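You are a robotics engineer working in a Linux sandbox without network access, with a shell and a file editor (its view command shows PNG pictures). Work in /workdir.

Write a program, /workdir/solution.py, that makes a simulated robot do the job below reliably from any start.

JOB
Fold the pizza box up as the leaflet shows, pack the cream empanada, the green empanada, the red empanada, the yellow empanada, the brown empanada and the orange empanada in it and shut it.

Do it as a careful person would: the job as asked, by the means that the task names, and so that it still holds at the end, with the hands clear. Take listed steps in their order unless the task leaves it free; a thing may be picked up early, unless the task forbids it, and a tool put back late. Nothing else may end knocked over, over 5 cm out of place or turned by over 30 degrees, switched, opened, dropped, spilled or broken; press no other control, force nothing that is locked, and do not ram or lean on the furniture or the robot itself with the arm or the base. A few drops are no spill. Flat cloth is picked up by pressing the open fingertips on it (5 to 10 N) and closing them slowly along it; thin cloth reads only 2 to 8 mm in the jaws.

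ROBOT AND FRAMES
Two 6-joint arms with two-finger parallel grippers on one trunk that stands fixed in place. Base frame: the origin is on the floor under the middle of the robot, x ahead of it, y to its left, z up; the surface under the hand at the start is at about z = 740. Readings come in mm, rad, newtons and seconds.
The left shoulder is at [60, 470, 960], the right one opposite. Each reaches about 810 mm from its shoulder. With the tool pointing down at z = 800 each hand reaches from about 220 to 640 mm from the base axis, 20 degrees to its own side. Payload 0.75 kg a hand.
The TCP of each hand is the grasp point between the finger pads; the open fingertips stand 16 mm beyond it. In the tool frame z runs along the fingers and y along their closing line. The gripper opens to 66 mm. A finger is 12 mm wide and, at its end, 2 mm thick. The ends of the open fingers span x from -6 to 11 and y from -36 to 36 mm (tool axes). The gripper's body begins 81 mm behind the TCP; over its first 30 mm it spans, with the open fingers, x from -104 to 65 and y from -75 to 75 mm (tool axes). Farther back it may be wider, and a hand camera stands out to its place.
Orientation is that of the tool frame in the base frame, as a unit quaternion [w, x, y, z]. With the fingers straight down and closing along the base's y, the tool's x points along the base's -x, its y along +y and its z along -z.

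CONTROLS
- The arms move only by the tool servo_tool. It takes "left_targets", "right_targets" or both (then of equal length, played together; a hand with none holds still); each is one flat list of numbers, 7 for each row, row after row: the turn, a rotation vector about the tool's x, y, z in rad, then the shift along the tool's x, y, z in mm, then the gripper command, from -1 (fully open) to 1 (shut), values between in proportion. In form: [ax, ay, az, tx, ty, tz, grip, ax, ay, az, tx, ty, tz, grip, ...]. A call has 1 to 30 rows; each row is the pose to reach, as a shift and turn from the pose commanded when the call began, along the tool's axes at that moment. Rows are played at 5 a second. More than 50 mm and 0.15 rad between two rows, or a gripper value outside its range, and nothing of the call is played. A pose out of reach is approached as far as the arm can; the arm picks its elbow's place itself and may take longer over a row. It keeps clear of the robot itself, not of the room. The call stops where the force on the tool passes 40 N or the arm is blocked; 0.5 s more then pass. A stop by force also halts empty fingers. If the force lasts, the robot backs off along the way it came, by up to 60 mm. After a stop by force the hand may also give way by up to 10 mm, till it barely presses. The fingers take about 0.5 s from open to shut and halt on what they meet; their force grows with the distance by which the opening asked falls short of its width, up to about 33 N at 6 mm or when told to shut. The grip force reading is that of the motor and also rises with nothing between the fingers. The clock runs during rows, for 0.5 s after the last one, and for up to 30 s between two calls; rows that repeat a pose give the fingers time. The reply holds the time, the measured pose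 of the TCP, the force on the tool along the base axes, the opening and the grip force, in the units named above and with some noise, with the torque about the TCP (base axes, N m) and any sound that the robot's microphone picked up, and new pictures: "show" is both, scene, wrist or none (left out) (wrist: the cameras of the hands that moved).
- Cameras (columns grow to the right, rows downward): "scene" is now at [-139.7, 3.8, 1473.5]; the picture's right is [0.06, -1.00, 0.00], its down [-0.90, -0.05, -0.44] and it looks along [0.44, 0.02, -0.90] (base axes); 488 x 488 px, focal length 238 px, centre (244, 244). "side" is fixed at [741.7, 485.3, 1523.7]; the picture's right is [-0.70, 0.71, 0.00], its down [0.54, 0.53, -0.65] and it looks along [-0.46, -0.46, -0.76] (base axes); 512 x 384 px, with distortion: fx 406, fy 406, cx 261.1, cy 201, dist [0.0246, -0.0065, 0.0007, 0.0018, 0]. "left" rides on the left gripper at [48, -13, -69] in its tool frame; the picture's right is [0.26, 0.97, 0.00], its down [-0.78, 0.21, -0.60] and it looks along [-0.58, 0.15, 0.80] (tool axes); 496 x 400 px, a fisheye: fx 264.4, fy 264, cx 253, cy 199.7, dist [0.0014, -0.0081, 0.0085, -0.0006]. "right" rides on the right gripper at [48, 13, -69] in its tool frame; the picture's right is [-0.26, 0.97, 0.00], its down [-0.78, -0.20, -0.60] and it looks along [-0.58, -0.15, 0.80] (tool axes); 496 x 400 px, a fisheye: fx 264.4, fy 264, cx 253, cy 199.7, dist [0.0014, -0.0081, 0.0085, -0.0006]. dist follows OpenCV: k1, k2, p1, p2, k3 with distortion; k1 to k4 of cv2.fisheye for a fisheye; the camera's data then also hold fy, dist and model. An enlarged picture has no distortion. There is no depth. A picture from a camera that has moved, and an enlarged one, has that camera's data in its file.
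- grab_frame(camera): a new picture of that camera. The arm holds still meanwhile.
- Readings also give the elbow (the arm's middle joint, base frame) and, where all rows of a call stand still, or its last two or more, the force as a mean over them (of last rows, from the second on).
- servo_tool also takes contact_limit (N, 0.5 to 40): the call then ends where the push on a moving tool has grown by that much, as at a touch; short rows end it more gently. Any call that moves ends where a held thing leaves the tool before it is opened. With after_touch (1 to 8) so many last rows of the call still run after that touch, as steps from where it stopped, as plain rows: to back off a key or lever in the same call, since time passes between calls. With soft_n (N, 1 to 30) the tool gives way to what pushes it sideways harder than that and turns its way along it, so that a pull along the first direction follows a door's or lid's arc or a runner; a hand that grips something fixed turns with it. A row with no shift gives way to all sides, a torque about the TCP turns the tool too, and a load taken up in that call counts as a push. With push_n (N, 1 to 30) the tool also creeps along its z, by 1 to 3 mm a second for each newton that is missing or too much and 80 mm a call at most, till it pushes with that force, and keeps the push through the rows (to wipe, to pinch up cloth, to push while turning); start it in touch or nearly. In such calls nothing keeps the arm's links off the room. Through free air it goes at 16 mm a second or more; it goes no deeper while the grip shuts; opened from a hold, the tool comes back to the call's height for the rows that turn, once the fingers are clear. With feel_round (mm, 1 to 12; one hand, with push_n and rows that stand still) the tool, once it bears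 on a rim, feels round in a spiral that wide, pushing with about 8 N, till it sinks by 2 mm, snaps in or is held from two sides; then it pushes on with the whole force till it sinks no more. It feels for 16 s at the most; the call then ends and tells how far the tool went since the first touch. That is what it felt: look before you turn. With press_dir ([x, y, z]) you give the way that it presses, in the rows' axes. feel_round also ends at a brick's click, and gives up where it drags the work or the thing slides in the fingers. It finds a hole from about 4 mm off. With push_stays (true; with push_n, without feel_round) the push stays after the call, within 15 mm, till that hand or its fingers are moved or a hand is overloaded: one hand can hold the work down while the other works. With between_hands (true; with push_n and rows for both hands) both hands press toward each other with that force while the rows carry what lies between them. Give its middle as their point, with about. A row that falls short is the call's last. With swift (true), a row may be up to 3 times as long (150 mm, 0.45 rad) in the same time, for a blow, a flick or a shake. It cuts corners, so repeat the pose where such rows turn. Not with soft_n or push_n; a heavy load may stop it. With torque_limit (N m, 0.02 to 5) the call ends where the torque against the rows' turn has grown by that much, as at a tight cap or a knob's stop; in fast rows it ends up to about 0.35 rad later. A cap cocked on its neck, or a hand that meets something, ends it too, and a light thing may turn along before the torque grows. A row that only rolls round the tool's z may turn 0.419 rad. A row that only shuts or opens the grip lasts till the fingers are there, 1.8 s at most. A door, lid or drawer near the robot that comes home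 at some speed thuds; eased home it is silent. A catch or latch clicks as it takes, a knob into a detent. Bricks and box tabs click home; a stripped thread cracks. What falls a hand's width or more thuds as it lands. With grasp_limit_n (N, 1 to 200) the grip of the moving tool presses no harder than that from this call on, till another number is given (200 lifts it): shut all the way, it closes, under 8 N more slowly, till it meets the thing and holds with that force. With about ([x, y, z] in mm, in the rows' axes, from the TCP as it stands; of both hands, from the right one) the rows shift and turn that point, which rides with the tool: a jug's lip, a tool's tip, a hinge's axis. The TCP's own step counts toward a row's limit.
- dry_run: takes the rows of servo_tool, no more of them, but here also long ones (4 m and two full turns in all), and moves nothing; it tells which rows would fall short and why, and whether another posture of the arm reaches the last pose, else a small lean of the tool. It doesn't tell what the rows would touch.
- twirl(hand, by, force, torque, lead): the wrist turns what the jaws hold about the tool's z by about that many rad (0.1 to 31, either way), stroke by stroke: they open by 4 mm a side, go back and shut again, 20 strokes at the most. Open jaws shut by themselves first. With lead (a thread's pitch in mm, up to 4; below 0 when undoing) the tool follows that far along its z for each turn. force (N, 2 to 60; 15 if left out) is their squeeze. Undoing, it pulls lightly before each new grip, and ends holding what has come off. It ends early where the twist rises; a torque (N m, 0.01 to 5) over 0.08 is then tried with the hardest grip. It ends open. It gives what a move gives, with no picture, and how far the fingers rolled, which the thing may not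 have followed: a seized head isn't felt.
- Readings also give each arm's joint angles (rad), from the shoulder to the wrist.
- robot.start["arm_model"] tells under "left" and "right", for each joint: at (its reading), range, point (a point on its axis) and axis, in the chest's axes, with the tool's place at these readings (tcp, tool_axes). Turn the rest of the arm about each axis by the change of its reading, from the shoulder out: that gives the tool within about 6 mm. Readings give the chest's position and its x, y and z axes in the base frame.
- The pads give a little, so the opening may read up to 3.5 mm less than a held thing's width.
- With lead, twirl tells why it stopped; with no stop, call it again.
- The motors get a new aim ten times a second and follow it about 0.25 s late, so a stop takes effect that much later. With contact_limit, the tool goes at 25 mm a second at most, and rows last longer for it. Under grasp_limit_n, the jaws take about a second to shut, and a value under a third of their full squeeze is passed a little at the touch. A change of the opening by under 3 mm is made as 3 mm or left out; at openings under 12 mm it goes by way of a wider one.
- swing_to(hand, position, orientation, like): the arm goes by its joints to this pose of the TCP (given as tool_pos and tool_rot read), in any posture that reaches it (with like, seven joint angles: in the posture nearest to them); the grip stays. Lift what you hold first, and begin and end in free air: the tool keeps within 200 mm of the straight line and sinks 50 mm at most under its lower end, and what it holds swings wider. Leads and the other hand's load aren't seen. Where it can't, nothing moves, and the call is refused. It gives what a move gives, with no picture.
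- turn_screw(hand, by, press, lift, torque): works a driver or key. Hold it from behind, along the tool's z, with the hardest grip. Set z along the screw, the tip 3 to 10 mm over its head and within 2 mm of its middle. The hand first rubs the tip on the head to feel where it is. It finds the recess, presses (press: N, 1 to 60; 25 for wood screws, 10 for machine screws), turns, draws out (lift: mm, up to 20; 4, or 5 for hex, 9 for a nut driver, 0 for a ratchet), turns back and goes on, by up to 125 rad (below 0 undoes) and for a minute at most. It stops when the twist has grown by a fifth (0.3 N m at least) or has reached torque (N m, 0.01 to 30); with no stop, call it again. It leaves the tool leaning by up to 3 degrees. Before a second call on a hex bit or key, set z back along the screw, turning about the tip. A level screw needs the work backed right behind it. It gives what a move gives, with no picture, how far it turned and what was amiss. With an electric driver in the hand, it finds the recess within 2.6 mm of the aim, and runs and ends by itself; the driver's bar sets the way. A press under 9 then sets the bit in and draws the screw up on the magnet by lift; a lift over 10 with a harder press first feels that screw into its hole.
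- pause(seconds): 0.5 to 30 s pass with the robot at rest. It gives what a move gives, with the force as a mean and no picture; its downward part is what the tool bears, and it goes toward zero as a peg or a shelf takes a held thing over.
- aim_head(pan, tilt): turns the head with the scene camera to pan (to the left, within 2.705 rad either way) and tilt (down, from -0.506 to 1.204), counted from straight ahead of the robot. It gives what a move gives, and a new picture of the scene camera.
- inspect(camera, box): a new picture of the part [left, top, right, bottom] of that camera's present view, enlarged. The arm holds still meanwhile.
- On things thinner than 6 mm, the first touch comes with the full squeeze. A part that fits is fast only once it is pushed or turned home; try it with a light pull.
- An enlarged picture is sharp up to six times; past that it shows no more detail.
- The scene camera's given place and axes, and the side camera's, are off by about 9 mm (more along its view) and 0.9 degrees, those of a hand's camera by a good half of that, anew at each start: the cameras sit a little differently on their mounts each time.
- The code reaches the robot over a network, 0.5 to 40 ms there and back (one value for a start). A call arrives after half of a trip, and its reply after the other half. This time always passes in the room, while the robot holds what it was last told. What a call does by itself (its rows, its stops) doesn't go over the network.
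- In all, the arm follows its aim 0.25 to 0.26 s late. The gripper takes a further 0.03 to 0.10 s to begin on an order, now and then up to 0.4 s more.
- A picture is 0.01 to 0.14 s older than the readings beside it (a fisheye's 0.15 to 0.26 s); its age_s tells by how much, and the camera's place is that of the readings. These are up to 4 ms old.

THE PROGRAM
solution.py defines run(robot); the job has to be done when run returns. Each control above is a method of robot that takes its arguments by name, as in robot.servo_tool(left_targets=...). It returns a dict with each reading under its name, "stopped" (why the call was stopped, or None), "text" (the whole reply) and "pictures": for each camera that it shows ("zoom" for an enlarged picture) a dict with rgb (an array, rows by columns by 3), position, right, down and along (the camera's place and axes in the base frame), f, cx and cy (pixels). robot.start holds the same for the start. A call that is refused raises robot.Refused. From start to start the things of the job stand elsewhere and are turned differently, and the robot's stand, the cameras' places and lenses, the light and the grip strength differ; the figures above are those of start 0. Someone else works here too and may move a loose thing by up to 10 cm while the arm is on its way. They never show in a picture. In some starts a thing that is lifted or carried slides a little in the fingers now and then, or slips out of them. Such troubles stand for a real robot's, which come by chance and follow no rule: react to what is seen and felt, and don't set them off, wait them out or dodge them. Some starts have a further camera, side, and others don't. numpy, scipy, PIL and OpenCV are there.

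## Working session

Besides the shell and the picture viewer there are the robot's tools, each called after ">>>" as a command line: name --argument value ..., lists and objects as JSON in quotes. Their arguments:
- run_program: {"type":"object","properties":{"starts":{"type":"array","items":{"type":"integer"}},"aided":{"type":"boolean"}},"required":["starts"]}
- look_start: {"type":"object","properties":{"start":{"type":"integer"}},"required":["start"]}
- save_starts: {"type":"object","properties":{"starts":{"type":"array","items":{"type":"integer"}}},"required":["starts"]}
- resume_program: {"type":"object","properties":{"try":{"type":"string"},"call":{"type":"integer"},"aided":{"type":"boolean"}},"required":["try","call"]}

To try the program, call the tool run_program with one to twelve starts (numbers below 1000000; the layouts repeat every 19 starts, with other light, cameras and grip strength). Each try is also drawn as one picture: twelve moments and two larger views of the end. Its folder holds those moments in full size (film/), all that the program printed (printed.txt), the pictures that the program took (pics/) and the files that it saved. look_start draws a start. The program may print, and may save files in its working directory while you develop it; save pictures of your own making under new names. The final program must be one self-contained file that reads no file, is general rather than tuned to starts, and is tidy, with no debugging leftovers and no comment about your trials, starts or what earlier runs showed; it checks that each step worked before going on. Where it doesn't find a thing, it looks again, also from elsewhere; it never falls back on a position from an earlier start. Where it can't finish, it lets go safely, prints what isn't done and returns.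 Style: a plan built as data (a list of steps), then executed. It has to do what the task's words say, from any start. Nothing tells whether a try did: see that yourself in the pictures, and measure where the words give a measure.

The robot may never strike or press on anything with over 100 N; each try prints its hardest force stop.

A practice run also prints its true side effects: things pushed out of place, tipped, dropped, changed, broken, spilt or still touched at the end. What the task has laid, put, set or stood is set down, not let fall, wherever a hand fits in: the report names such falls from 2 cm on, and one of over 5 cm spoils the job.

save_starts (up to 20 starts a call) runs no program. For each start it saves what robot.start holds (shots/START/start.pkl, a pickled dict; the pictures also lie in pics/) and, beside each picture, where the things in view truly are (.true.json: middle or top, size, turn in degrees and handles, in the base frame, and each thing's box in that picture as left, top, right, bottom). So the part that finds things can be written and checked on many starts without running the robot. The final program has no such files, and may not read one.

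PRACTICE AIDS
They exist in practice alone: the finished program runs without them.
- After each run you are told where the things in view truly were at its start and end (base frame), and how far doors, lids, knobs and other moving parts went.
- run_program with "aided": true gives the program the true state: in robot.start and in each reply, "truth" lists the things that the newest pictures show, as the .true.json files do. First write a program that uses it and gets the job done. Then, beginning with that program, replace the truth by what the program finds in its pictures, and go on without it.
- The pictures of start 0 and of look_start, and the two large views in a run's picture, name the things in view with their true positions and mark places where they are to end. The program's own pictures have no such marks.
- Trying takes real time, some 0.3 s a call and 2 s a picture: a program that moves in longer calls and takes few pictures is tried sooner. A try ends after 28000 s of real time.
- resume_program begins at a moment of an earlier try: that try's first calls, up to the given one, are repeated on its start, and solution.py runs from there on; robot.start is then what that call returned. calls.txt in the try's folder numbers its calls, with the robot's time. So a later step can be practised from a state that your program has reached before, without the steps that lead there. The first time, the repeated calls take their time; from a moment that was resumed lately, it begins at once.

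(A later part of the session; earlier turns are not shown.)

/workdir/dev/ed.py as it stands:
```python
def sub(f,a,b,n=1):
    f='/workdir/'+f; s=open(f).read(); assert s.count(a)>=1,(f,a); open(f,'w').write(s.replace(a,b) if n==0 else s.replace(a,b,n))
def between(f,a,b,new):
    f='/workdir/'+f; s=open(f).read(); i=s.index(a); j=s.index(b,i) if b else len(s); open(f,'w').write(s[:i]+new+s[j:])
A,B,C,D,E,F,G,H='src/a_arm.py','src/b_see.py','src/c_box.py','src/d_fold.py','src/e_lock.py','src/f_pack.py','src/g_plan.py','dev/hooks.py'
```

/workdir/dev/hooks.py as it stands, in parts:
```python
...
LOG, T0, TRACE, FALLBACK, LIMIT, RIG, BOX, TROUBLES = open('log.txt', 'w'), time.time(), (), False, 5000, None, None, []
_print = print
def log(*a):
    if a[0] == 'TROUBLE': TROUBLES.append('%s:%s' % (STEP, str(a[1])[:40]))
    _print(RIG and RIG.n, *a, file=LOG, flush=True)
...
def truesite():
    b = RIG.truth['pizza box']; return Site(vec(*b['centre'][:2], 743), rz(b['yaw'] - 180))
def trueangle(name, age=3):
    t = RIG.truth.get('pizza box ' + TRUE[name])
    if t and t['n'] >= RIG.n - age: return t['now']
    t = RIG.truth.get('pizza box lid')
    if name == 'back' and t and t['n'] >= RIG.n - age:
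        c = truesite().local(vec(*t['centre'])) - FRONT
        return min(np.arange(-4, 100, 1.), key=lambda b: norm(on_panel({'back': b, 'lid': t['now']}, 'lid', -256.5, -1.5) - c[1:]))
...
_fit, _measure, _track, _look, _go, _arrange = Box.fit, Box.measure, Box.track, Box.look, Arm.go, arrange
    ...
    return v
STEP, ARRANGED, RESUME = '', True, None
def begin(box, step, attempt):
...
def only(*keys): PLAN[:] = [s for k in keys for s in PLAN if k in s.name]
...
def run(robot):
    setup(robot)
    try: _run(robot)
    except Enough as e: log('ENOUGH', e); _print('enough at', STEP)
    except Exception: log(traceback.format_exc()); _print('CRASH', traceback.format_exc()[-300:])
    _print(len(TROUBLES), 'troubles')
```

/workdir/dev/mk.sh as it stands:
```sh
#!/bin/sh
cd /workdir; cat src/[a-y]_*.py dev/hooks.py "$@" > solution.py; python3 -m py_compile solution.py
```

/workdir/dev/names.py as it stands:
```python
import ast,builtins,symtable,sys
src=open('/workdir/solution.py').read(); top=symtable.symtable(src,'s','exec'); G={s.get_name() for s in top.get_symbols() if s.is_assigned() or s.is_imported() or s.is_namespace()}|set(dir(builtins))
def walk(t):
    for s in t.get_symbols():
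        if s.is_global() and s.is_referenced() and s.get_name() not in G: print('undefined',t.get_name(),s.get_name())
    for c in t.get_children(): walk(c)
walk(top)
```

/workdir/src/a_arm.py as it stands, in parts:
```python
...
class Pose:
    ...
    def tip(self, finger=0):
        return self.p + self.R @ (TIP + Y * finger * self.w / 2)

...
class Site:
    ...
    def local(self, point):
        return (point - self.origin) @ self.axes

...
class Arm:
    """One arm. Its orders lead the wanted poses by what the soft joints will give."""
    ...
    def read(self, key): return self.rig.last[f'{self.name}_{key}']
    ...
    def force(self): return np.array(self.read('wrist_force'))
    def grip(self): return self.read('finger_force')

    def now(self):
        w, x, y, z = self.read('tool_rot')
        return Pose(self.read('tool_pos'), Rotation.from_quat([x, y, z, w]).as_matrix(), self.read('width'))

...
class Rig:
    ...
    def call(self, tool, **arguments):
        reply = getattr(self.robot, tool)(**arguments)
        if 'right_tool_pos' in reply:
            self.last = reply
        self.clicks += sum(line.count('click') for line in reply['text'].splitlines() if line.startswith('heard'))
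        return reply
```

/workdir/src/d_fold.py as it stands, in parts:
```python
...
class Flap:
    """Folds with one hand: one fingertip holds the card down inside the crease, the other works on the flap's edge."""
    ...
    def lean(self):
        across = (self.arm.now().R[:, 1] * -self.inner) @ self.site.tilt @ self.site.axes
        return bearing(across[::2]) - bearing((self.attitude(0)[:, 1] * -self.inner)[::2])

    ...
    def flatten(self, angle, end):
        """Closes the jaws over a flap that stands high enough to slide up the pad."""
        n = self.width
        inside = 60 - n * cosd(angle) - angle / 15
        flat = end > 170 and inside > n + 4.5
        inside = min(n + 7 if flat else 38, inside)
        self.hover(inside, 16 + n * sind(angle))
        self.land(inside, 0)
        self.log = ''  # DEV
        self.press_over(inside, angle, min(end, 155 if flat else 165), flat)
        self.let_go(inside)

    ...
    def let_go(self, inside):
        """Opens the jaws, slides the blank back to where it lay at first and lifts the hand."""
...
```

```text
TypeError: Flap.let_go() takes 2 positional arguments but 3 were given

0 troubles

start 22: the program ran to its end; ended at 68 s after 55 calls; force stops 0; side effects: pz box is still touched; pz box left side is still touched; picture: runs/113_start22/film.png
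truly, at the start (base frame, mm): pizza box middle [418.0, -178.0, 742.0], turned -171.0 degrees; empanada middle [518.0, 296.0, 754.0], turned -158.0 degrees; pizza box inside top [418.0, -180.0, 743.0], turned -171.0 degrees; empanada middle [612.0, 326.0, 754.0], turned -168.0 degrees; empanada middle [542.0, 221.0, 754.0], turned -165.0 degrees; empanada middle [636.0, 252.0, 754.0], turned -155.0 degrees; empanada middle [566.0, 147.0, 754.0], turned -157.0 degrees; empanada middle [660.0, 177.0, 754.0], turned -166.0 degrees; pizza box right front ear middle [274.0, -66.0, 742.0], turned to -0.0 degrees (shut 90.0, open 0.0); pizza box front wall middle [399.0, -49.0, 742.0], turned to -0.0 degrees (shut 90.0, open 0.0); pizza box wall top middle [395.0, -22.0, 742.0], turned to 0.0 degrees (shut 90.0, open 0.0); pizza box right side middle [294.0, -197.0, 742.0], turned to -0.0 degrees (shut 90.0, open 0.0); pizza box inner wall middle [390.0, 5.0, 742.0], turned to 0.0 degrees (shut 90.0, open 0.0); pizza box left front ear middle [522.0, -29.0, 742.0], turned to -0.0 degrees (shut 90.0, open 0.0); pizza box left side middle [542.0, -160.0, 742.0], turned to -0.0 degrees (shut 90.0, open 0.0); pizza box right back ear middle [314.0, -326.0, 742.0], turned to -0.0 degrees (shut 90.0, open 0.0)
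truly, at the end (base frame, mm): pizza box middle [405.0, -293.0, 741.0], turned -165.0 degrees; empanada middle [518.0, 296.0, 754.0], turned -158.0 degrees; pizza box inside top [405.0, -295.0, 743.0], turned -165.0 degrees; empanada middle [612.0, 326.0, 754.0], turned -168.0 degrees; empanada middle [542.0, 221.0, 754.0], turned -165.0 degrees; empanada middle [636.0, 252.0, 754.0], turned -155.0 degrees; empanada middle [566.0, 147.0, 754.0], turned -157.0 degrees; empanada middle [660.0, 177.0, 754.0], turned -166.0 degrees; pizza box left side middle [526.0, -260.0, 742.0], turned to 1.4 degrees (shut 90.0, open 0.0); pizza box left back ear middle [560.0, -386.0, 742.0], turned to 0.0 degrees (shut 90.0, open 0.0); pizza box left front ear middle [491.0, -132.0, 742.0], turned to -0.0 degrees (shut 90.0, open 0.0); pizza box back wall middle [439.0, -419.0, 742.0], turned to 0.1 degrees (shut 90.0, open 0.0); pizza box front wall middle [370.0, -167.0, 742.0], turned to 0.1 degrees (shut 90.0, open 0.0); pizza box wall top middle [363.0, -141.0, 742.0], turned to -0.0 degrees (shut 90.0, open 0.0); pizza box inner wall middle [356.0, -115.0, 742.0], turned to -0.0 degrees (shut 90.0, open 0.0); pizza box left lid wing middle [585.0, -513.0, 742.0], turned to 0.0 degrees (shut 90.0, open 0.0)
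truly, parts that move: pizza box right front ear turns from 90 (shut) to 0 (open) degrees: -0 at the start, -0 to -0 on the way, 0 at the end; pizza box front wall turns from 90 (shut) to 0 (open) degrees: -0 at the start, -0 to 0.1 on the way, 0.1 at the end; pizza box wall top turns from 90 (shut) to 0 (open) degrees: 0 at the start, 0 to 0 on the way, -0 at the end; pizza box right side turns from 90 (shut) to 0 (open) degrees: -0 at the start, -0 to -0 on the way, 0 at the end; pizza box inner wall turns from 90 (shut) to 0 (open) degrees: 0 at the start, 0 to 0 on the way, -0 at the end; pizza box left front ear turns from 90 (shut) to 0 (open) degrees: -0 at the start, -0 to -0 on the way, -0 at the end; pizza box left side turns from 90 (shut) to 0 (open) degrees: -0 at the start, -0 to 1.4 on the way, 1.4 at the end; pizza box right back ear turns from 90 (shut) to 0 (open) degrees: -0 at the start, -0 to -0 on the way, 0 at the end
CRASH ~^^^^^^^^^^^^^^^^^^^^^^
  File "solution.py", line 1015, in fold
    flap.stroke(angle)
    ~~~~~~~~~~~^^^^^^^
  File "solution.py", line 944, in stroke
    self.let_go(inside, level + roll)
    ~~~~~~~~~~~^^^^^^^^^^^^^^^^^^^^^^
TypeError: Flap.let_go() takes 2 positional arguments but 3 were given

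0 troubles

start 23: the program ran to its end; ended at 46 s after 39 calls; force stops 0; side effects: pz box is still touched; pz box left side is still touched; picture: runs/113_start23/film.png
truly, at the start (base frame, mm): pizza box middle [359.0, -200.0, 741.0], turned 179.0 degrees; empanada middle [427.0, 194.0, 754.0], turned -91.0 degrees; pizza box inside top [359.0, -201.0, 743.0], turned 179.0 degrees; empanada middle [436.0, 292.0, 754.0], turned -101.0 degrees; empanada middle [505.0, 187.0, 754.0], turned -98.0 degrees; empanada middle [514.0, 285.0, 754.0], turned -88.0 degrees; empanada middle [582.0, 179.0, 754.0], turned -90.0 degrees; empanada middle [592.0, 278.0, 754.0], turned -99.0 degrees; pizza box right front ear middle [234.0, -66.0, 741.0], turned to -0.0 degrees (shut 90.0, open 0.0); pizza box wall top middle [360.0, -42.0, 741.0], turned to 0.0 degrees (shut 90.0, open 0.0); pizza box inner wall middle [360.0, -15.0, 741.0], turned to 0.0 degrees (shut 90.0, open 0.0); pizza box front wall middle [360.0, -69.0, 741.0], turned to -0.0 degrees (shut 90.0, open 0.0); baking sheet middle [508.0, 236.0, 744.0], turned -95.0 degrees; pizza box right side middle [233.0, -199.0, 741.0], turned to 0.0 degrees (shut 90.0, open 0.0); pizza box left front ear middle [485.0, -69.0, 741.0], turned to -0.0 degrees (shut 90.0, open 0.0); pizza box left side middle [484.0, -201.0, 741.0], turned to 0.0 degrees (shut 90.0, open 0.0)
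truly, at the end (base frame, mm): pizza box middle [349.0, -201.0, 742.0], turned 180.0 degrees; empanada middle [427.0, 194.0, 754.0], turned -91.0 degrees; pizza box inside top [349.0, -203.0, 743.0], turned 180.0 degrees; empanada middle [436.0, 292.0, 754.0], turned -101.0 degrees; empanada middle [505.0, 187.0, 754.0], turned -98.0 degrees; empanada middle [514.0, 285.0, 754.0], turned -88.0 degrees; empanada middle [582.0, 179.0, 754.0], turned -90.0 degrees; empanada middle [592.0, 278.0, 754.0], turned -99.0 degrees; pizza box left side middle [475.0, -202.0, 742.0], turned to 1.8 degrees (shut 90.0, open 0.0); pizza box left front ear middle [476.0, -69.0, 742.0], turned to -0.0 degrees (shut 90.0, open 0.0); pizza box left back ear middle [474.0, -332.0, 742.0], turned to 0.0 degrees (shut 90.0, open 0.0); pizza box front wall middle [350.0, -70.0, 742.0], turned to 0.2 degrees (shut 90.0, open 0.0); pizza box back wall middle [348.0, -332.0, 742.0], turned to 0.0 degrees (shut 90.0, open 0.0); pizza box wall top middle [350.0, -43.0, 742.0], turned to -0.0 degrees (shut 90.0, open 0.0); pizza box inner wall middle [350.0, -16.0, 742.0], turned to -0.0 degrees (shut 90.0, open 0.0); pizza box right side middle [224.0, -200.0, 742.0], turned to -0.0 degrees (shut 90.0, open 0.0)
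truly, parts that move: pizza box right front ear turns from 90 (shut) to 0 (open) degrees: -0 at the start, -0 to -0 on the way, -0 at the end; pizza box wall top turns from 90 (shut) to 0 (open) degrees: 0 at the start, 0 to 0 on the way, -0 at the end; pizza box inner wall turns from 90 (shut) to 0 (open) degrees: 0 at the start, 0 to 0 on the way, -0 at the end; pizza box front wall turns from 90 (shut) to 0 (open) degrees: -0 at the start, -0 to 0.2 on the way, 0.2 at the end; pizza box right side turns from 90 (shut) to 0 (open) degrees: 0 at the start, 0 to 0 on the way, -0 at the end; pizza box left front ear turns from 90 (shut) to 0 (open) degrees: -0 at the start, -0 to -0 on the way, -0 at the end; pizza box left side turns from 90 (shut) to 0 (open) degrees: 0 at the start, 0 to 19.3 on the way, 1.8 at the end; pizza box lid flap turns from 90 (shut) to 0 (open) degrees: 0 at the start, 0 to 0 on the way, 0 at the end
CRASH ~^^^^^^^^^^^^^^^^^^^^^^
  File "solution.py", line 1015, in fold
    flap.stroke(angle)
    ~~~~~~~~~~~^^^^^^^
  File "solution.py", line 944, in stroke
    self.let_go(inside, level + roll)
    ~~~~~~~~~~~^^^^^^^^^^^^^^^^^^^^^^
TypeError: Flap.let_go() takes 2 positional arguments but 3 were given

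0 troubles

start 25: the program ran to its end; ended at 40 s after 36 calls; force stops 0; side effects: pz box is still touched; picture: runs/113_start25/film.png
truly, at the start (base frame, mm): pizza box middle [321.0, -353.0, 741.0], turned -152.0 degrees; empanada middle [517.0, 99.0, 754.0], turned 46.0 degrees; pizza box inside top [322.0, -355.0, 743.0], turned -152.0 degrees; empanada middle [444.0, 34.0, 754.0], turned 36.0 degrees; empanada middle [466.0, 158.0, 754.0], turned 39.0 degrees; empanada middle [392.0, 92.0, 754.0], turned 49.0 degrees; empanada middle [414.0, 216.0, 754.0], turned 47.0 degrees; empanada middle [340.0, 150.0, 754.0], turned 38.0 degrees; pizza box left front ear middle [369.0, -177.0, 741.0], turned to -0.0 degrees (shut 90.0, open 0.0); baking sheet middle [430.0, 124.0, 744.0], turned 42.0 degrees; pizza box front wall middle [260.0, -238.0, 741.0], turned to -0.0 degrees (shut 90.0, open 0.0); pizza box left side middle [432.0, -294.0, 741.0], turned to 0.0 degrees (shut 90.0, open 0.0); pizza box wall top middle [247.0, -214.0, 741.0], turned to 0.0 degrees (shut 90.0, open 0.0); pizza box inner wall middle [234.0, -191.0, 741.0], turned to 0.0 degrees (shut 90.0, open 0.0); pizza box right front ear middle [148.0, -296.0, 741.0], turned to -0.0 degrees (shut 90.0, open 0.0); pizza box left back ear middle [494.0, -409.0, 741.0], turned to 0.0 degrees (shut 90.0, open 0.0)
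truly, at the end (base frame, mm): pizza box middle [318.0, -356.0, 741.0], turned -152.0 degrees; empanada middle [517.0, 99.0, 754.0], turned 46.0 degrees; pizza box inside top [319.0, -357.0, 743.0], turned -152.0 degrees; empanada middle [444.0, 34.0, 754.0], turned 36.0 degrees; empanada middle [466.0, 158.0, 754.0], turned 39.0 degrees; empanada middle [392.0, 92.0, 754.0], turned 49.0 degrees; empanada middle [414.0, 216.0, 754.0], turned 47.0 degrees; empanada middle [340.0, 150.0, 754.0], turned 38.0 degrees; pizza box left side middle [429.0, -296.0, 742.0], turned to 0.8 degrees (shut 90.0, open 0.0); pizza box left back ear middle [490.0, -411.0, 742.0], turned to 0.0 degrees (shut 90.0, open 0.0); pizza box left front ear middle [366.0, -180.0, 742.0], turned to 0.0 degrees (shut 90.0, open 0.0); pizza box back wall middle [379.0, -471.0, 742.0], turned to 0.0 degrees (shut 90.0, open 0.0); pizza box front wall middle [256.0, -240.0, 742.0], turned to 0.8 degrees (shut 90.0, open 0.0); pizza box wall top middle [243.0, -216.0, 742.0], turned to -0.0 degrees (shut 90.0, open 0.0); pizza box inner wall middle [231.0, -192.0, 743.0], turned to -0.0 degrees (shut 90.0, open 0.0); pizza box right side middle [207.0, -415.0, 742.0], turned to 0.0 degrees (shut 90.0, open 0.0)
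truly, parts that move: pizza box left front ear turns from 90 (shut) to 0 (open) degrees: -0 at the start, -0 to -0 on the way, 0 at the end; pizza box front wall turns from 90 (shut) to 0 (open) degrees: -0 at the start, -0 to 0.8 on the way, 0.8 at the end; pizza box left side turns from 90 (shut) to 0 (open) degrees: 0 at the start, 0 to 2.4 on the way, 0.8 at the end; pizza box wall top turns from 90 (shut) to 0 (open) degrees: 0 at the start, 0 to 0 on the way, -0 at the end; pizza box inner wall turns from 90 (shut) to 0 (open) degrees: 0 at the start, 0 to 0 on the way, -0 at the end; pizza box right front ear turns from 90 (shut) to 0 (open) degrees: -0 at the start, -0 to -0 on the way, -0 at the end; pizza box left back ear turns from 90 (shut) to 0 (open) degrees: 0 at the start, 0 to 0 on the way, 0 at the end; pizza box right lid wing turns from 90 (shut) to 0 (open) degrees: 0 at the start, 0 to 0 on the way, 0 at the end
CRASH ~^^^^^^^^^^^^^^^^^^^^^^
  File "solution.py", line 1015, in fold
    flap.stroke(angle)
    ~~~~~~~~~~~^^^^^^^
  File "solution.py", line 944, in stroke
    self.let_go(inside, level + roll)
    ~~~~~~~~~~~^^^^^^^^^^^^^^^^^^^^^^
TypeError: Flap.let_go() takes 2 positional arguments but 3 were given

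0 troubles

start 27: the program ran to its end; ended at 61 s after 52 calls; force stops 0; side effects: pz box is still touched; picture: runs/113_start27/film.png
truly, at the start (base frame, mm): pizza box middle [410.0, -341.0, 742.0], turned 173.0 degrees; empanada middle [356.0, 41.0, 756.0], turned -160.0 degrees; pizza box inside top [410.0, -343.0, 743.0], turned 173.0 degrees; empanada middle [451.0, 69.0, 755.0], turned -170.0 degrees; empanada middle [378.0, -34.0, 756.0], turned -167.0 degrees; empanada middle [473.0, -6.0, 756.0], turned -157.0 degrees; empanada middle [400.0, -109.0, 757.0], turned -159.0 degrees; empanada middle [494.0, -81.0, 757.0], turned -168.0 degrees; baking sheet middle [425.0, -19.0, 746.0], turned -164.0 degrees; pizza box back wall middle [395.0, -471.0, 742.0], turned to 0.0 degrees (shut 90.0, open 0.0); pizza box left back ear middle [520.0, -485.0, 742.0], turned to 0.0 degrees (shut 90.0, open 0.0); pizza box left side middle [535.0, -356.0, 742.0], turned to -0.0 degrees (shut 90.0, open 0.0); pizza box right back ear middle [270.0, -456.0, 741.0], turned to 0.0 degrees (shut 90.0, open 0.0); pizza box right side middle [285.0, -326.0, 742.0], turned to 0.0 degrees (shut 90.0, open 0.0); pizza box lid middle [380.0, -596.0, 742.0], turned to 0.0 degrees (shut 90.0, open 0.0); pizza box inner wall middle [432.0, -157.0, 742.0], turned to -0.0 degrees (shut 90.0, open 0.0)
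truly, at the end (base frame, mm): pizza box middle [437.0, -388.0, 741.0], turned 169.0 degrees; empanada middle [374.0, 17.0, 756.0], turned -149.0 degrees; pizza box inside top [437.0, -389.0, 743.0], turned 169.0 degrees; empanada middle [462.0, 61.0, 755.0], turned -159.0 degrees; empanada middle [409.0, -53.0, 756.0], turned -156.0 degrees; empanada middle [498.0, -8.0, 756.0], turned -146.0 degrees; empanada middle [445.0, -122.0, 757.0], turned -148.0 degrees; empanada middle [533.0, -78.0, 756.0], turned -157.0 degrees; pizza box left side middle [561.0, -411.0, 742.0], turned to 0.7 degrees (shut 90.0, open 0.0); pizza box left front ear middle [585.0, -281.0, 742.0], turned to 0.0 degrees (shut 90.0, open 0.0); pizza box left back ear middle [537.0, -539.0, 742.0], turned to 0.0 degrees (shut 90.0, open 0.0); pizza box front wall middle [461.0, -259.0, 742.0], turned to 0.1 degrees (shut 90.0, open 0.0); pizza box back wall middle [413.0, -516.0, 742.0], turned to 0.0 degrees (shut 90.0, open 0.0); pizza box wall top middle [466.0, -232.0, 742.0], turned to -0.1 degrees (shut 90.0, open 0.0); pizza box leaflet middle [775.0, -402.0, 873.0], turned -82.0 degrees; pizza box inner wall middle [471.0, -206.0, 742.0], turned to -0.1 degrees (shut 90.0, open 0.0)
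truly, parts that move: pizza box back wall turns from 90 (shut) to 0 (open) degrees: 0 at the start, 0 to 0 on the way, 0 at the end; pizza box left back ear turns from 90 (shut) to 0 (open) degrees: 0 at the start, 0 to 0 on the way, 0 at the end; pizza box left side turns from 90 (shut) to 0 (open) degrees: -0 at the start, -0 to 7.5 on the way, 0.7 at the end; pizza box right back ear turns from 90 (shut) to 0 (open) degrees: 0 at the start, 0 to 0 on the way, 0 at the end; pizza box right side turns from 90 (shut) to 0 (open) degrees: 0 at the start, 0 to 0 on the way, 0 at the end; pizza box lid turns from 90 (shut) to 0 (open) degrees: 0 at the start, 0 to 0 on the way, 0 at the end; pizza box inner wall turns from 90 (shut) to 0 (open) degrees: -0 at the start, -0.1 to -0 on the way, -0.1 at the end; pizza box front wall turns from 90 (shut) to 0 (open) degrees: 0 at the start, 0 to 0.1 on the way, 0.1 at the end
CRASH ~^^^^^^^^^^^^^^^^^^^^^^
  File "solution.py", line 1015, in fold
    flap.stroke(angle)
    ~~~~~~~~~~~^^^^^^^
  File "solution.py", line 944, in stroke
    self.let_go(inside, level + roll)
    ~~~~~~~~~~~^^^^^^^^^^^^^^^^^^^^^^
TypeError: Flap.let_go() takes 2 positional arguments but 3 were given

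0 troubles

start 29: the program ran to its end; ended at 122 s after 98 calls; force stops 0; side effects: pz box left side is still touched; picture: runs/113_start29/film.png
truly, at the start (base frame, mm): pizza box middle [332.0, -224.0, 741.0], turned 157.0 degrees; empanada middle [414.0, 202.0, 754.0], turned -164.0 degrees; pizza box inside top [331.0, -225.0, 743.0], turned 157.0 degrees; empanada middle [510.0, 223.0, 754.0], turned -174.0 degrees; empanada middle [430.0, 126.0, 754.0], turned -171.0 degrees; empanada middle [527.0, 146.0, 754.0], turned -161.0 degrees; empanada middle [446.0, 50.0, 754.0], turned -163.0 degrees; empanada middle [542.0, 70.0, 754.0], turned -172.0 degrees; baking sheet middle [478.0, 138.0, 744.0], turned -168.0 degrees; pizza box front wall middle [384.0, -104.0, 741.0], turned to -0.0 degrees (shut 90.0, open 0.0); pizza box inner wall middle [405.0, -54.0, 741.0], turned to 0.0 degrees (shut 90.0, open 0.0); pizza box wall top middle [395.0, -78.0, 741.0], turned to 0.0 degrees (shut 90.0, open 0.0); pizza box right front ear middle [269.0, -52.0, 741.0], turned to -0.0 degrees (shut 90.0, open 0.0); pizza box right side middle [217.0, -174.0, 741.0], turned to 0.0 degrees (shut 90.0, open 0.0); pizza box left front ear middle [500.0, -152.0, 741.0], turned to -0.0 degrees (shut 90.0, open 0.0); pizza box left side middle [447.0, -274.0, 741.0], turned to 0.0 degrees (shut 90.0, open 0.0)
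truly, at the end (base frame, mm): pizza box middle [368.0, -456.0, 742.0], turned 149.0 degrees; empanada middle [414.0, 202.0, 754.0], turned -164.0 degrees; pizza box inside top [367.0, -457.0, 743.0], turned 149.0 degrees; empanada middle [510.0, 223.0, 754.0], turned -174.0 degrees; empanada middle [430.0, 126.0, 754.0], turned -171.0 degrees; empanada middle [527.0, 146.0, 754.0], turned -161.0 degrees; empanada middle [446.0, 50.0, 754.0], turned -163.0 degrees; empanada middle [542.0, 70.0, 754.0], turned -172.0 degrees; pizza box left side middle [476.0, -520.0, 742.0], turned to 2.3 degrees (shut 90.0, open 0.0); pizza box left front ear middle [544.0, -407.0, 743.0], turned to 0.4 degrees (shut 90.0, open 0.0); pizza box left back ear middle [408.0, -632.0, 742.0], turned to 0.1 degrees (shut 90.0, open 0.0); pizza box front wall middle [436.0, -344.0, 742.0], turned to 0.2 degrees (shut 90.0, open 0.0); pizza box wall top middle [450.0, -320.0, 742.0], turned to -0.0 degrees (shut 90.0, open 0.0); pizza box back wall middle [301.0, -568.0, 742.0], turned to 0.0 degrees (shut 90.0, open 0.0); pizza box inner wall middle [464.0, -297.0, 742.0], turned to 0.0 degrees (shut 90.0, open 0.0); pizza box right side middle [261.0, -391.0, 742.0], turned to 0.0 degrees (shut 90.0, open 0.0)
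truly, parts that move: pizza box front wall turns from 90 (shut) to 0 (open) degrees: -0 at the start, -0 to 0.2 on the way, 0.2 at the end; pizza box inner wall turns from 90 (shut) to 0 (open) degrees: 0 at the start, 0 to 0 on the way, 0 at the end; pizza box wall top turns from 90 (shut) to 0 (open) degrees: 0 at the start, 0 to 0 on the way, -0 at the end; pizza box right front ear turns from 90 (shut) to 0 (open) degrees: -0 at the start, -0 to -0 on the way, 0 at the end; pizza box right side turns from 90 (shut) to 0 (open) degrees: 0 at the start, 0 to 0 on the way, 0 at the end; pizza box left front ear turns from 90 (shut) to 0 (open) degrees: -0 at the start, -0 to 0.4 on the way, 0.4 at the end; pizza box left side turns from 90 (shut) to 0 (open) degrees: 0 at the start, 0 to 22.8 on the way, 2.3 at the end; pizza box left lid wing turns from 90 (shut) to 0 (open) degrees: 0 at the start, 0 to 0 on the way, 0 at the end
CRASH ~^^^^^^^^^^^^^^^^^^^^^^
  File "solution.py", line 1015, in fold
    flap.stroke(angle)
    ~~~~~~~~~~~^^^^^^^
  File "solution.py", line 944, in stroke
    self.let_go(inside, level + roll)
    ~~~~~~~~~~~^^^^^^^^^^^^^^^^^^^^^^
TypeError: Flap.let_go() takes 2 positional arguments but 3 were given

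0 troubles

start 31: the program ran to its end; ended at 66 s after 56 calls; force stops 0; side effects: pz box left side is still touched; picture: runs/113_start31/film.png
truly, at the start (base frame, mm): pizza box middle [453.0, -266.0, 741.0], turned 166.0 degrees; empanada middle [552.0, 11.0, 754.0], turned -8.0 degrees; pizza box inside top [453.0, -268.0, 743.0], turned 166.0 degrees; empanada middle [455.0, 31.0, 754.0], turned -18.0 degrees; empanada middle [568.0, 88.0, 754.0], turned -15.0 degrees; empanada middle [471.0, 108.0, 754.0], turned -5.0 degrees; empanada middle [584.0, 164.0, 754.0], turned -7.0 degrees; empanada middle [487.0, 184.0, 754.0], turned -16.0 degrees; pizza box right front ear middle [363.0, -108.0, 741.0], turned to -0.0 degrees (shut 90.0, open 0.0); pizza box right side middle [331.0, -236.0, 741.0], turned to 0.0 degrees (shut 90.0, open 0.0); pizza box front wall middle [485.0, -139.0, 741.0], turned to -0.0 degrees (shut 90.0, open 0.0); pizza box wall top middle [491.0, -113.0, 741.0], turned to 0.0 degrees (shut 90.0, open 0.0); pizza box inner wall middle [498.0, -87.0, 741.0], turned to 0.0 degrees (shut 90.0, open 0.0); pizza box right back ear middle [300.0, -362.0, 741.0], turned to 0.0 degrees (shut 90.0, open 0.0); pizza box back wall middle [422.0, -393.0, 741.0], turned to -0.0 degrees (shut 90.0, open 0.0); pizza box left front ear middle [607.0, -168.0, 741.0], turned to -0.0 degrees (shut 90.0, open 0.0)
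truly, at the end (base frame, mm): pizza box middle [420.0, -299.0, 741.0], turned 168.0 degrees; empanada middle [552.0, 11.0, 754.0], turned -8.0 degrees; pizza box inside top [420.0, -301.0, 743.0], turned 168.0 degrees; empanada middle [455.0, 31.0, 754.0], turned -18.0 degrees; empanada middle [568.0, 88.0, 754.0], turned -15.0 degrees; empanada middle [471.0, 108.0, 754.0], turned -5.0 degrees; empanada middle [584.0, 164.0, 754.0], turned -7.0 degrees; empanada middle [487.0, 184.0, 754.0], turned -16.0 degrees; pizza box left side middle [537.0, -323.0, 758.0], turned to 41.9 degrees (shut 90.0, open 0.0); pizza box left front ear middle [563.0, -193.0, 758.0], turned to 0.3 degrees (shut 90.0, open 0.0); pizza box left back ear middle [511.0, -451.0, 758.0], turned to 0.0 degrees (shut 90.0, open 0.0); pizza box front wall middle [446.0, -171.0, 742.0], turned to 0.5 degrees (shut 90.0, open 0.0); pizza box back wall middle [394.0, -427.0, 742.0], turned to 0.1 degrees (shut 90.0, open 0.0); pizza box wall top middle [452.0, -144.0, 742.0], turned to -0.0 degrees (shut 90.0, open 0.0); pizza box inner wall middle [457.0, -118.0, 742.0], turned to -0.0 degrees (shut 90.0, open 0.0); pizza box right side middle [297.0, -274.0, 742.0], turned to 0.0 degrees (shut 90.0, open 0.0)
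truly, parts that move: pizza box right front ear turns from 90 (shut) to 0 (open) degrees: -0 at the start, -0 to -0 on the way, -0 at the end; pizza box right side turns from 90 (shut) to 0 (open) degrees: 0 at the start, 0 to 0 on the way, 0 at the end; pizza box front wall turns from 90 (shut) to 0 (open) degrees: -0 at the start, -0 to 0.5 on the way, 0.5 at the end; pizza box wall top turns from 90 (shut) to 0 (open) degrees: 0 at the start, 0 to 0 on the way, -0 at the end; pizza box inner wall turns from 90 (shut) to 0 (open) degrees: 0 at the start, 0 to 0 on the way, -0 at the end; pizza box right back ear turns from 90 (shut) to 0 (open) degrees: 0 at the start, 0 to 0 on the way, 0 at the end; pizza box back wall turns from 90 (shut) to 0 (open) degrees: -0 at the start, -0 to 0.1 on the way, 0.1 at the end; pizza box left front ear turns from 90 (shut) to 0 (open) degrees: -0 at the start, -0 to 0.3 on the way, 0.3 at the end
CRASH ~^^^^^^^^^^^^^^^^^^^^^^
  File "solution.py", line 1015, in fold
    flap.stroke(angle)
    ~~~~~~~~~~~^^^^^^^
  File "solution.py", line 944, in stroke
    self.let_go(inside, level + roll)
    ~~~~~~~~~~~^^^^^^^^^^^^^^^^^^^^^^
TypeError: Flap.let_go() takes 2 positional arguments but 3 were given

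0 troubles

start 32: the program ran to its end; ended at 38 s after 35 calls; force stops 1, the hardest at 40 N; side effects: none; picture: runs/113_start32/film.png
truly, at the start (base frame, mm): pizza box middle [342.0, -364.0, 741.0], turned 163.0 degrees; empanada middle [469.0, 148.0, 754.0], turned 176.0 degrees; pizza box inside top [342.0, -365.0, 743.0], turned 163.0 degrees; empanada middle [566.0, 135.0, 754.0], turned 166.0 degrees; empanada middle [458.0, 71.0, 754.0], turned 169.0 degrees; empanada middle [556.0, 57.0, 754.0], turned 179.0 degrees; empanada middle [447.0, -6.0, 754.0], turned 177.0 degrees; empanada middle [545.0, -20.0, 754.0], turned 168.0 degrees; pizza box leaflet middle [618.0, -408.0, 873.0], turned -97.0 degrees; pizza box left side middle [462.0, -400.0, 741.0], turned to 0.0 degrees (shut 90.0, open 0.0); pizza box left front ear middle [500.0, -273.0, 741.0], turned to -0.0 degrees (shut 90.0, open 0.0); baking sheet middle [507.0, 66.0, 744.0], turned 172.0 degrees; pizza box front wall middle [380.0, -238.0, 741.0], turned to -0.0 degrees (shut 90.0, open 0.0); pizza box wall top middle [388.0, -212.0, 741.0], turned to 0.0 degrees (shut 90.0, open 0.0); pizza box left back ear middle [425.0, -524.0, 741.0], turned to 0.0 degrees (shut 90.0, open 0.0); pizza box inner wall middle [395.0, -186.0, 741.0], turned to 0.0 degrees (shut 90.0, open 0.0)
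truly, at the end (base frame, mm): pizza box middle [333.0, -363.0, 741.0], turned 164.0 degrees; empanada middle [469.0, 148.0, 754.0], turned 176.0 degrees; pizza box inside top [333.0, -365.0, 743.0], turned 164.0 degrees; empanada middle [566.0, 135.0, 754.0], turned 166.0 degrees; empanada middle [458.0, 71.0, 754.0], turned 169.0 degrees; empanada middle [556.0, 57.0, 754.0], turned 179.0 degrees; empanada middle [447.0, -6.0, 754.0], turned 177.0 degrees; empanada middle [545.0, -20.0, 754.0], turned 168.0 degrees; pizza box left side middle [454.0, -397.0, 742.0], turned to 0.5 degrees (shut 90.0, open 0.0); pizza box left front ear middle [490.0, -270.0, 742.0], turned to 0.0 degrees (shut 90.0, open 0.0); pizza box left back ear middle [418.0, -523.0, 742.0], turned to 0.4 degrees (shut 90.0, open 0.0); pizza box leaflet middle [618.0, -408.0, 873.0], turned -97.0 degrees; pizza box front wall middle [369.0, -237.0, 742.0], turned to 0.2 degrees (shut 90.0, open 0.0); pizza box back wall middle [297.0, -489.0, 742.0], turned to 0.1 degrees (shut 90.0, open 0.0); pizza box wall top middle [377.0, -211.0, 742.0], turned to -0.0 degrees (shut 90.0, open 0.0); pizza box inner wall middle [384.0, -185.0, 742.0], turned to -0.0 degrees (shut 90.0, open 0.0)
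truly, parts that move: pizza box left side turns from 90 (shut) to 0 (open) degrees: 0 at the start, 0 to 0.6 on the way, 0.5 at the end; pizza box left front ear turns from 90 (shut) to 0 (open) degrees: -0 at the start, -0 to -0 on the way, 0 at the end; pizza box front wall turns from 90 (shut) to 0 (open) degrees: -0 at the start, -0 to 0.3 on the way, 0.2 at the end; pizza box wall top turns from 90 (shut) to 0 (open) degrees: 0 at the start, 0 to 0 on the way, -0 at the end; pizza box left back ear turns from 90 (shut) to 0 (open) degrees: 0 at the start, 0 to 0.4 on the way, 0.4 at the end; pizza box inner wall turns from 90 (shut) to 0 (open) degrees: 0 at the start, 0 to 0 on the way, -0 at the end; pizza box lid turns from 90 (shut) to 0 (open) degrees: 0 at the start, 0 to 0 on the way, 0 at the end; pizza box left lid wing turns from 90 (shut) to 0 (open) degrees: 0 at the start, 0 to 0 on the way, 0 at the end
CRASH ~^^^^^^^^^^^^^^^^^^^^^^
  File "solution.py", line 1015, in fold
    flap.stroke(angle)
    ~~~~~~~~~~~^^^^^^^
  File "solution.py", line 944, in stroke
    self.let_go(inside, level + roll)
    ~~~~~~~~~~~^^^^^^^^^^^^^^^^^^^^^^
TypeError: Flap.let_go() takes 2 positional arguments but 3 were given

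0 troubles
```

```bash
cd /workdir; python3 - <<'E'
exec(open('dev/ed.py').read())
sub(D,"self.let_go(inside, level + roll)","self.let_go(inside)")
sub(H,"_print('CRASH', traceback.format_exc()[-300:])","_print('CRASH', traceback.format_exc()[-70:].strip())")
sub(H,"STEP, ARRANGED, RESUME = '', True, None","STEP, ARRANGED, RESUME, TRACEBOX = '', True, None, None")
E
cat > dev/u2.py <<'E'
FALLBACK=True; LIMIT=420; only('find','far side')
_g2=Arm.go
def go2(s,*a,**k):
    r=_go(s,*a,**k); f=sys._getframe(1)
    if f.f_code.co_name in ('stroke','rehearse'):
        fl=f.f_locals['self']; RIG.call('grab_frame',camera='right'); t=truesite().sub((*fl.place,0),fl.way); n=s.now(); e=s.error[:3]+BOX.site.origin-fl.seen
        log('     >',f.f_code.co_name[0],'lean %.1f'%fl.lean(),'in',(t.local(n.tip(fl.inner)-e))[::2],'w%.1f/%.1f g%.0f F'%(n.w,s.goal.jaw,s.grip()),np.round(s.force()@t.axes),'M%.2f'%(np.array(s.read('moment'))@t.axes[:,1]),'A',trueangle(fl.name))
    return r
Arm.go=go2
_fs=Flap.sight
def fs(s):
    r=_fs(s); s.seen=truesite().origin; return r
Flap.sight=fs
E
sh dev/mk.sh dev/u2.py; python3 dev/names.py
```

```text
(no output)
```

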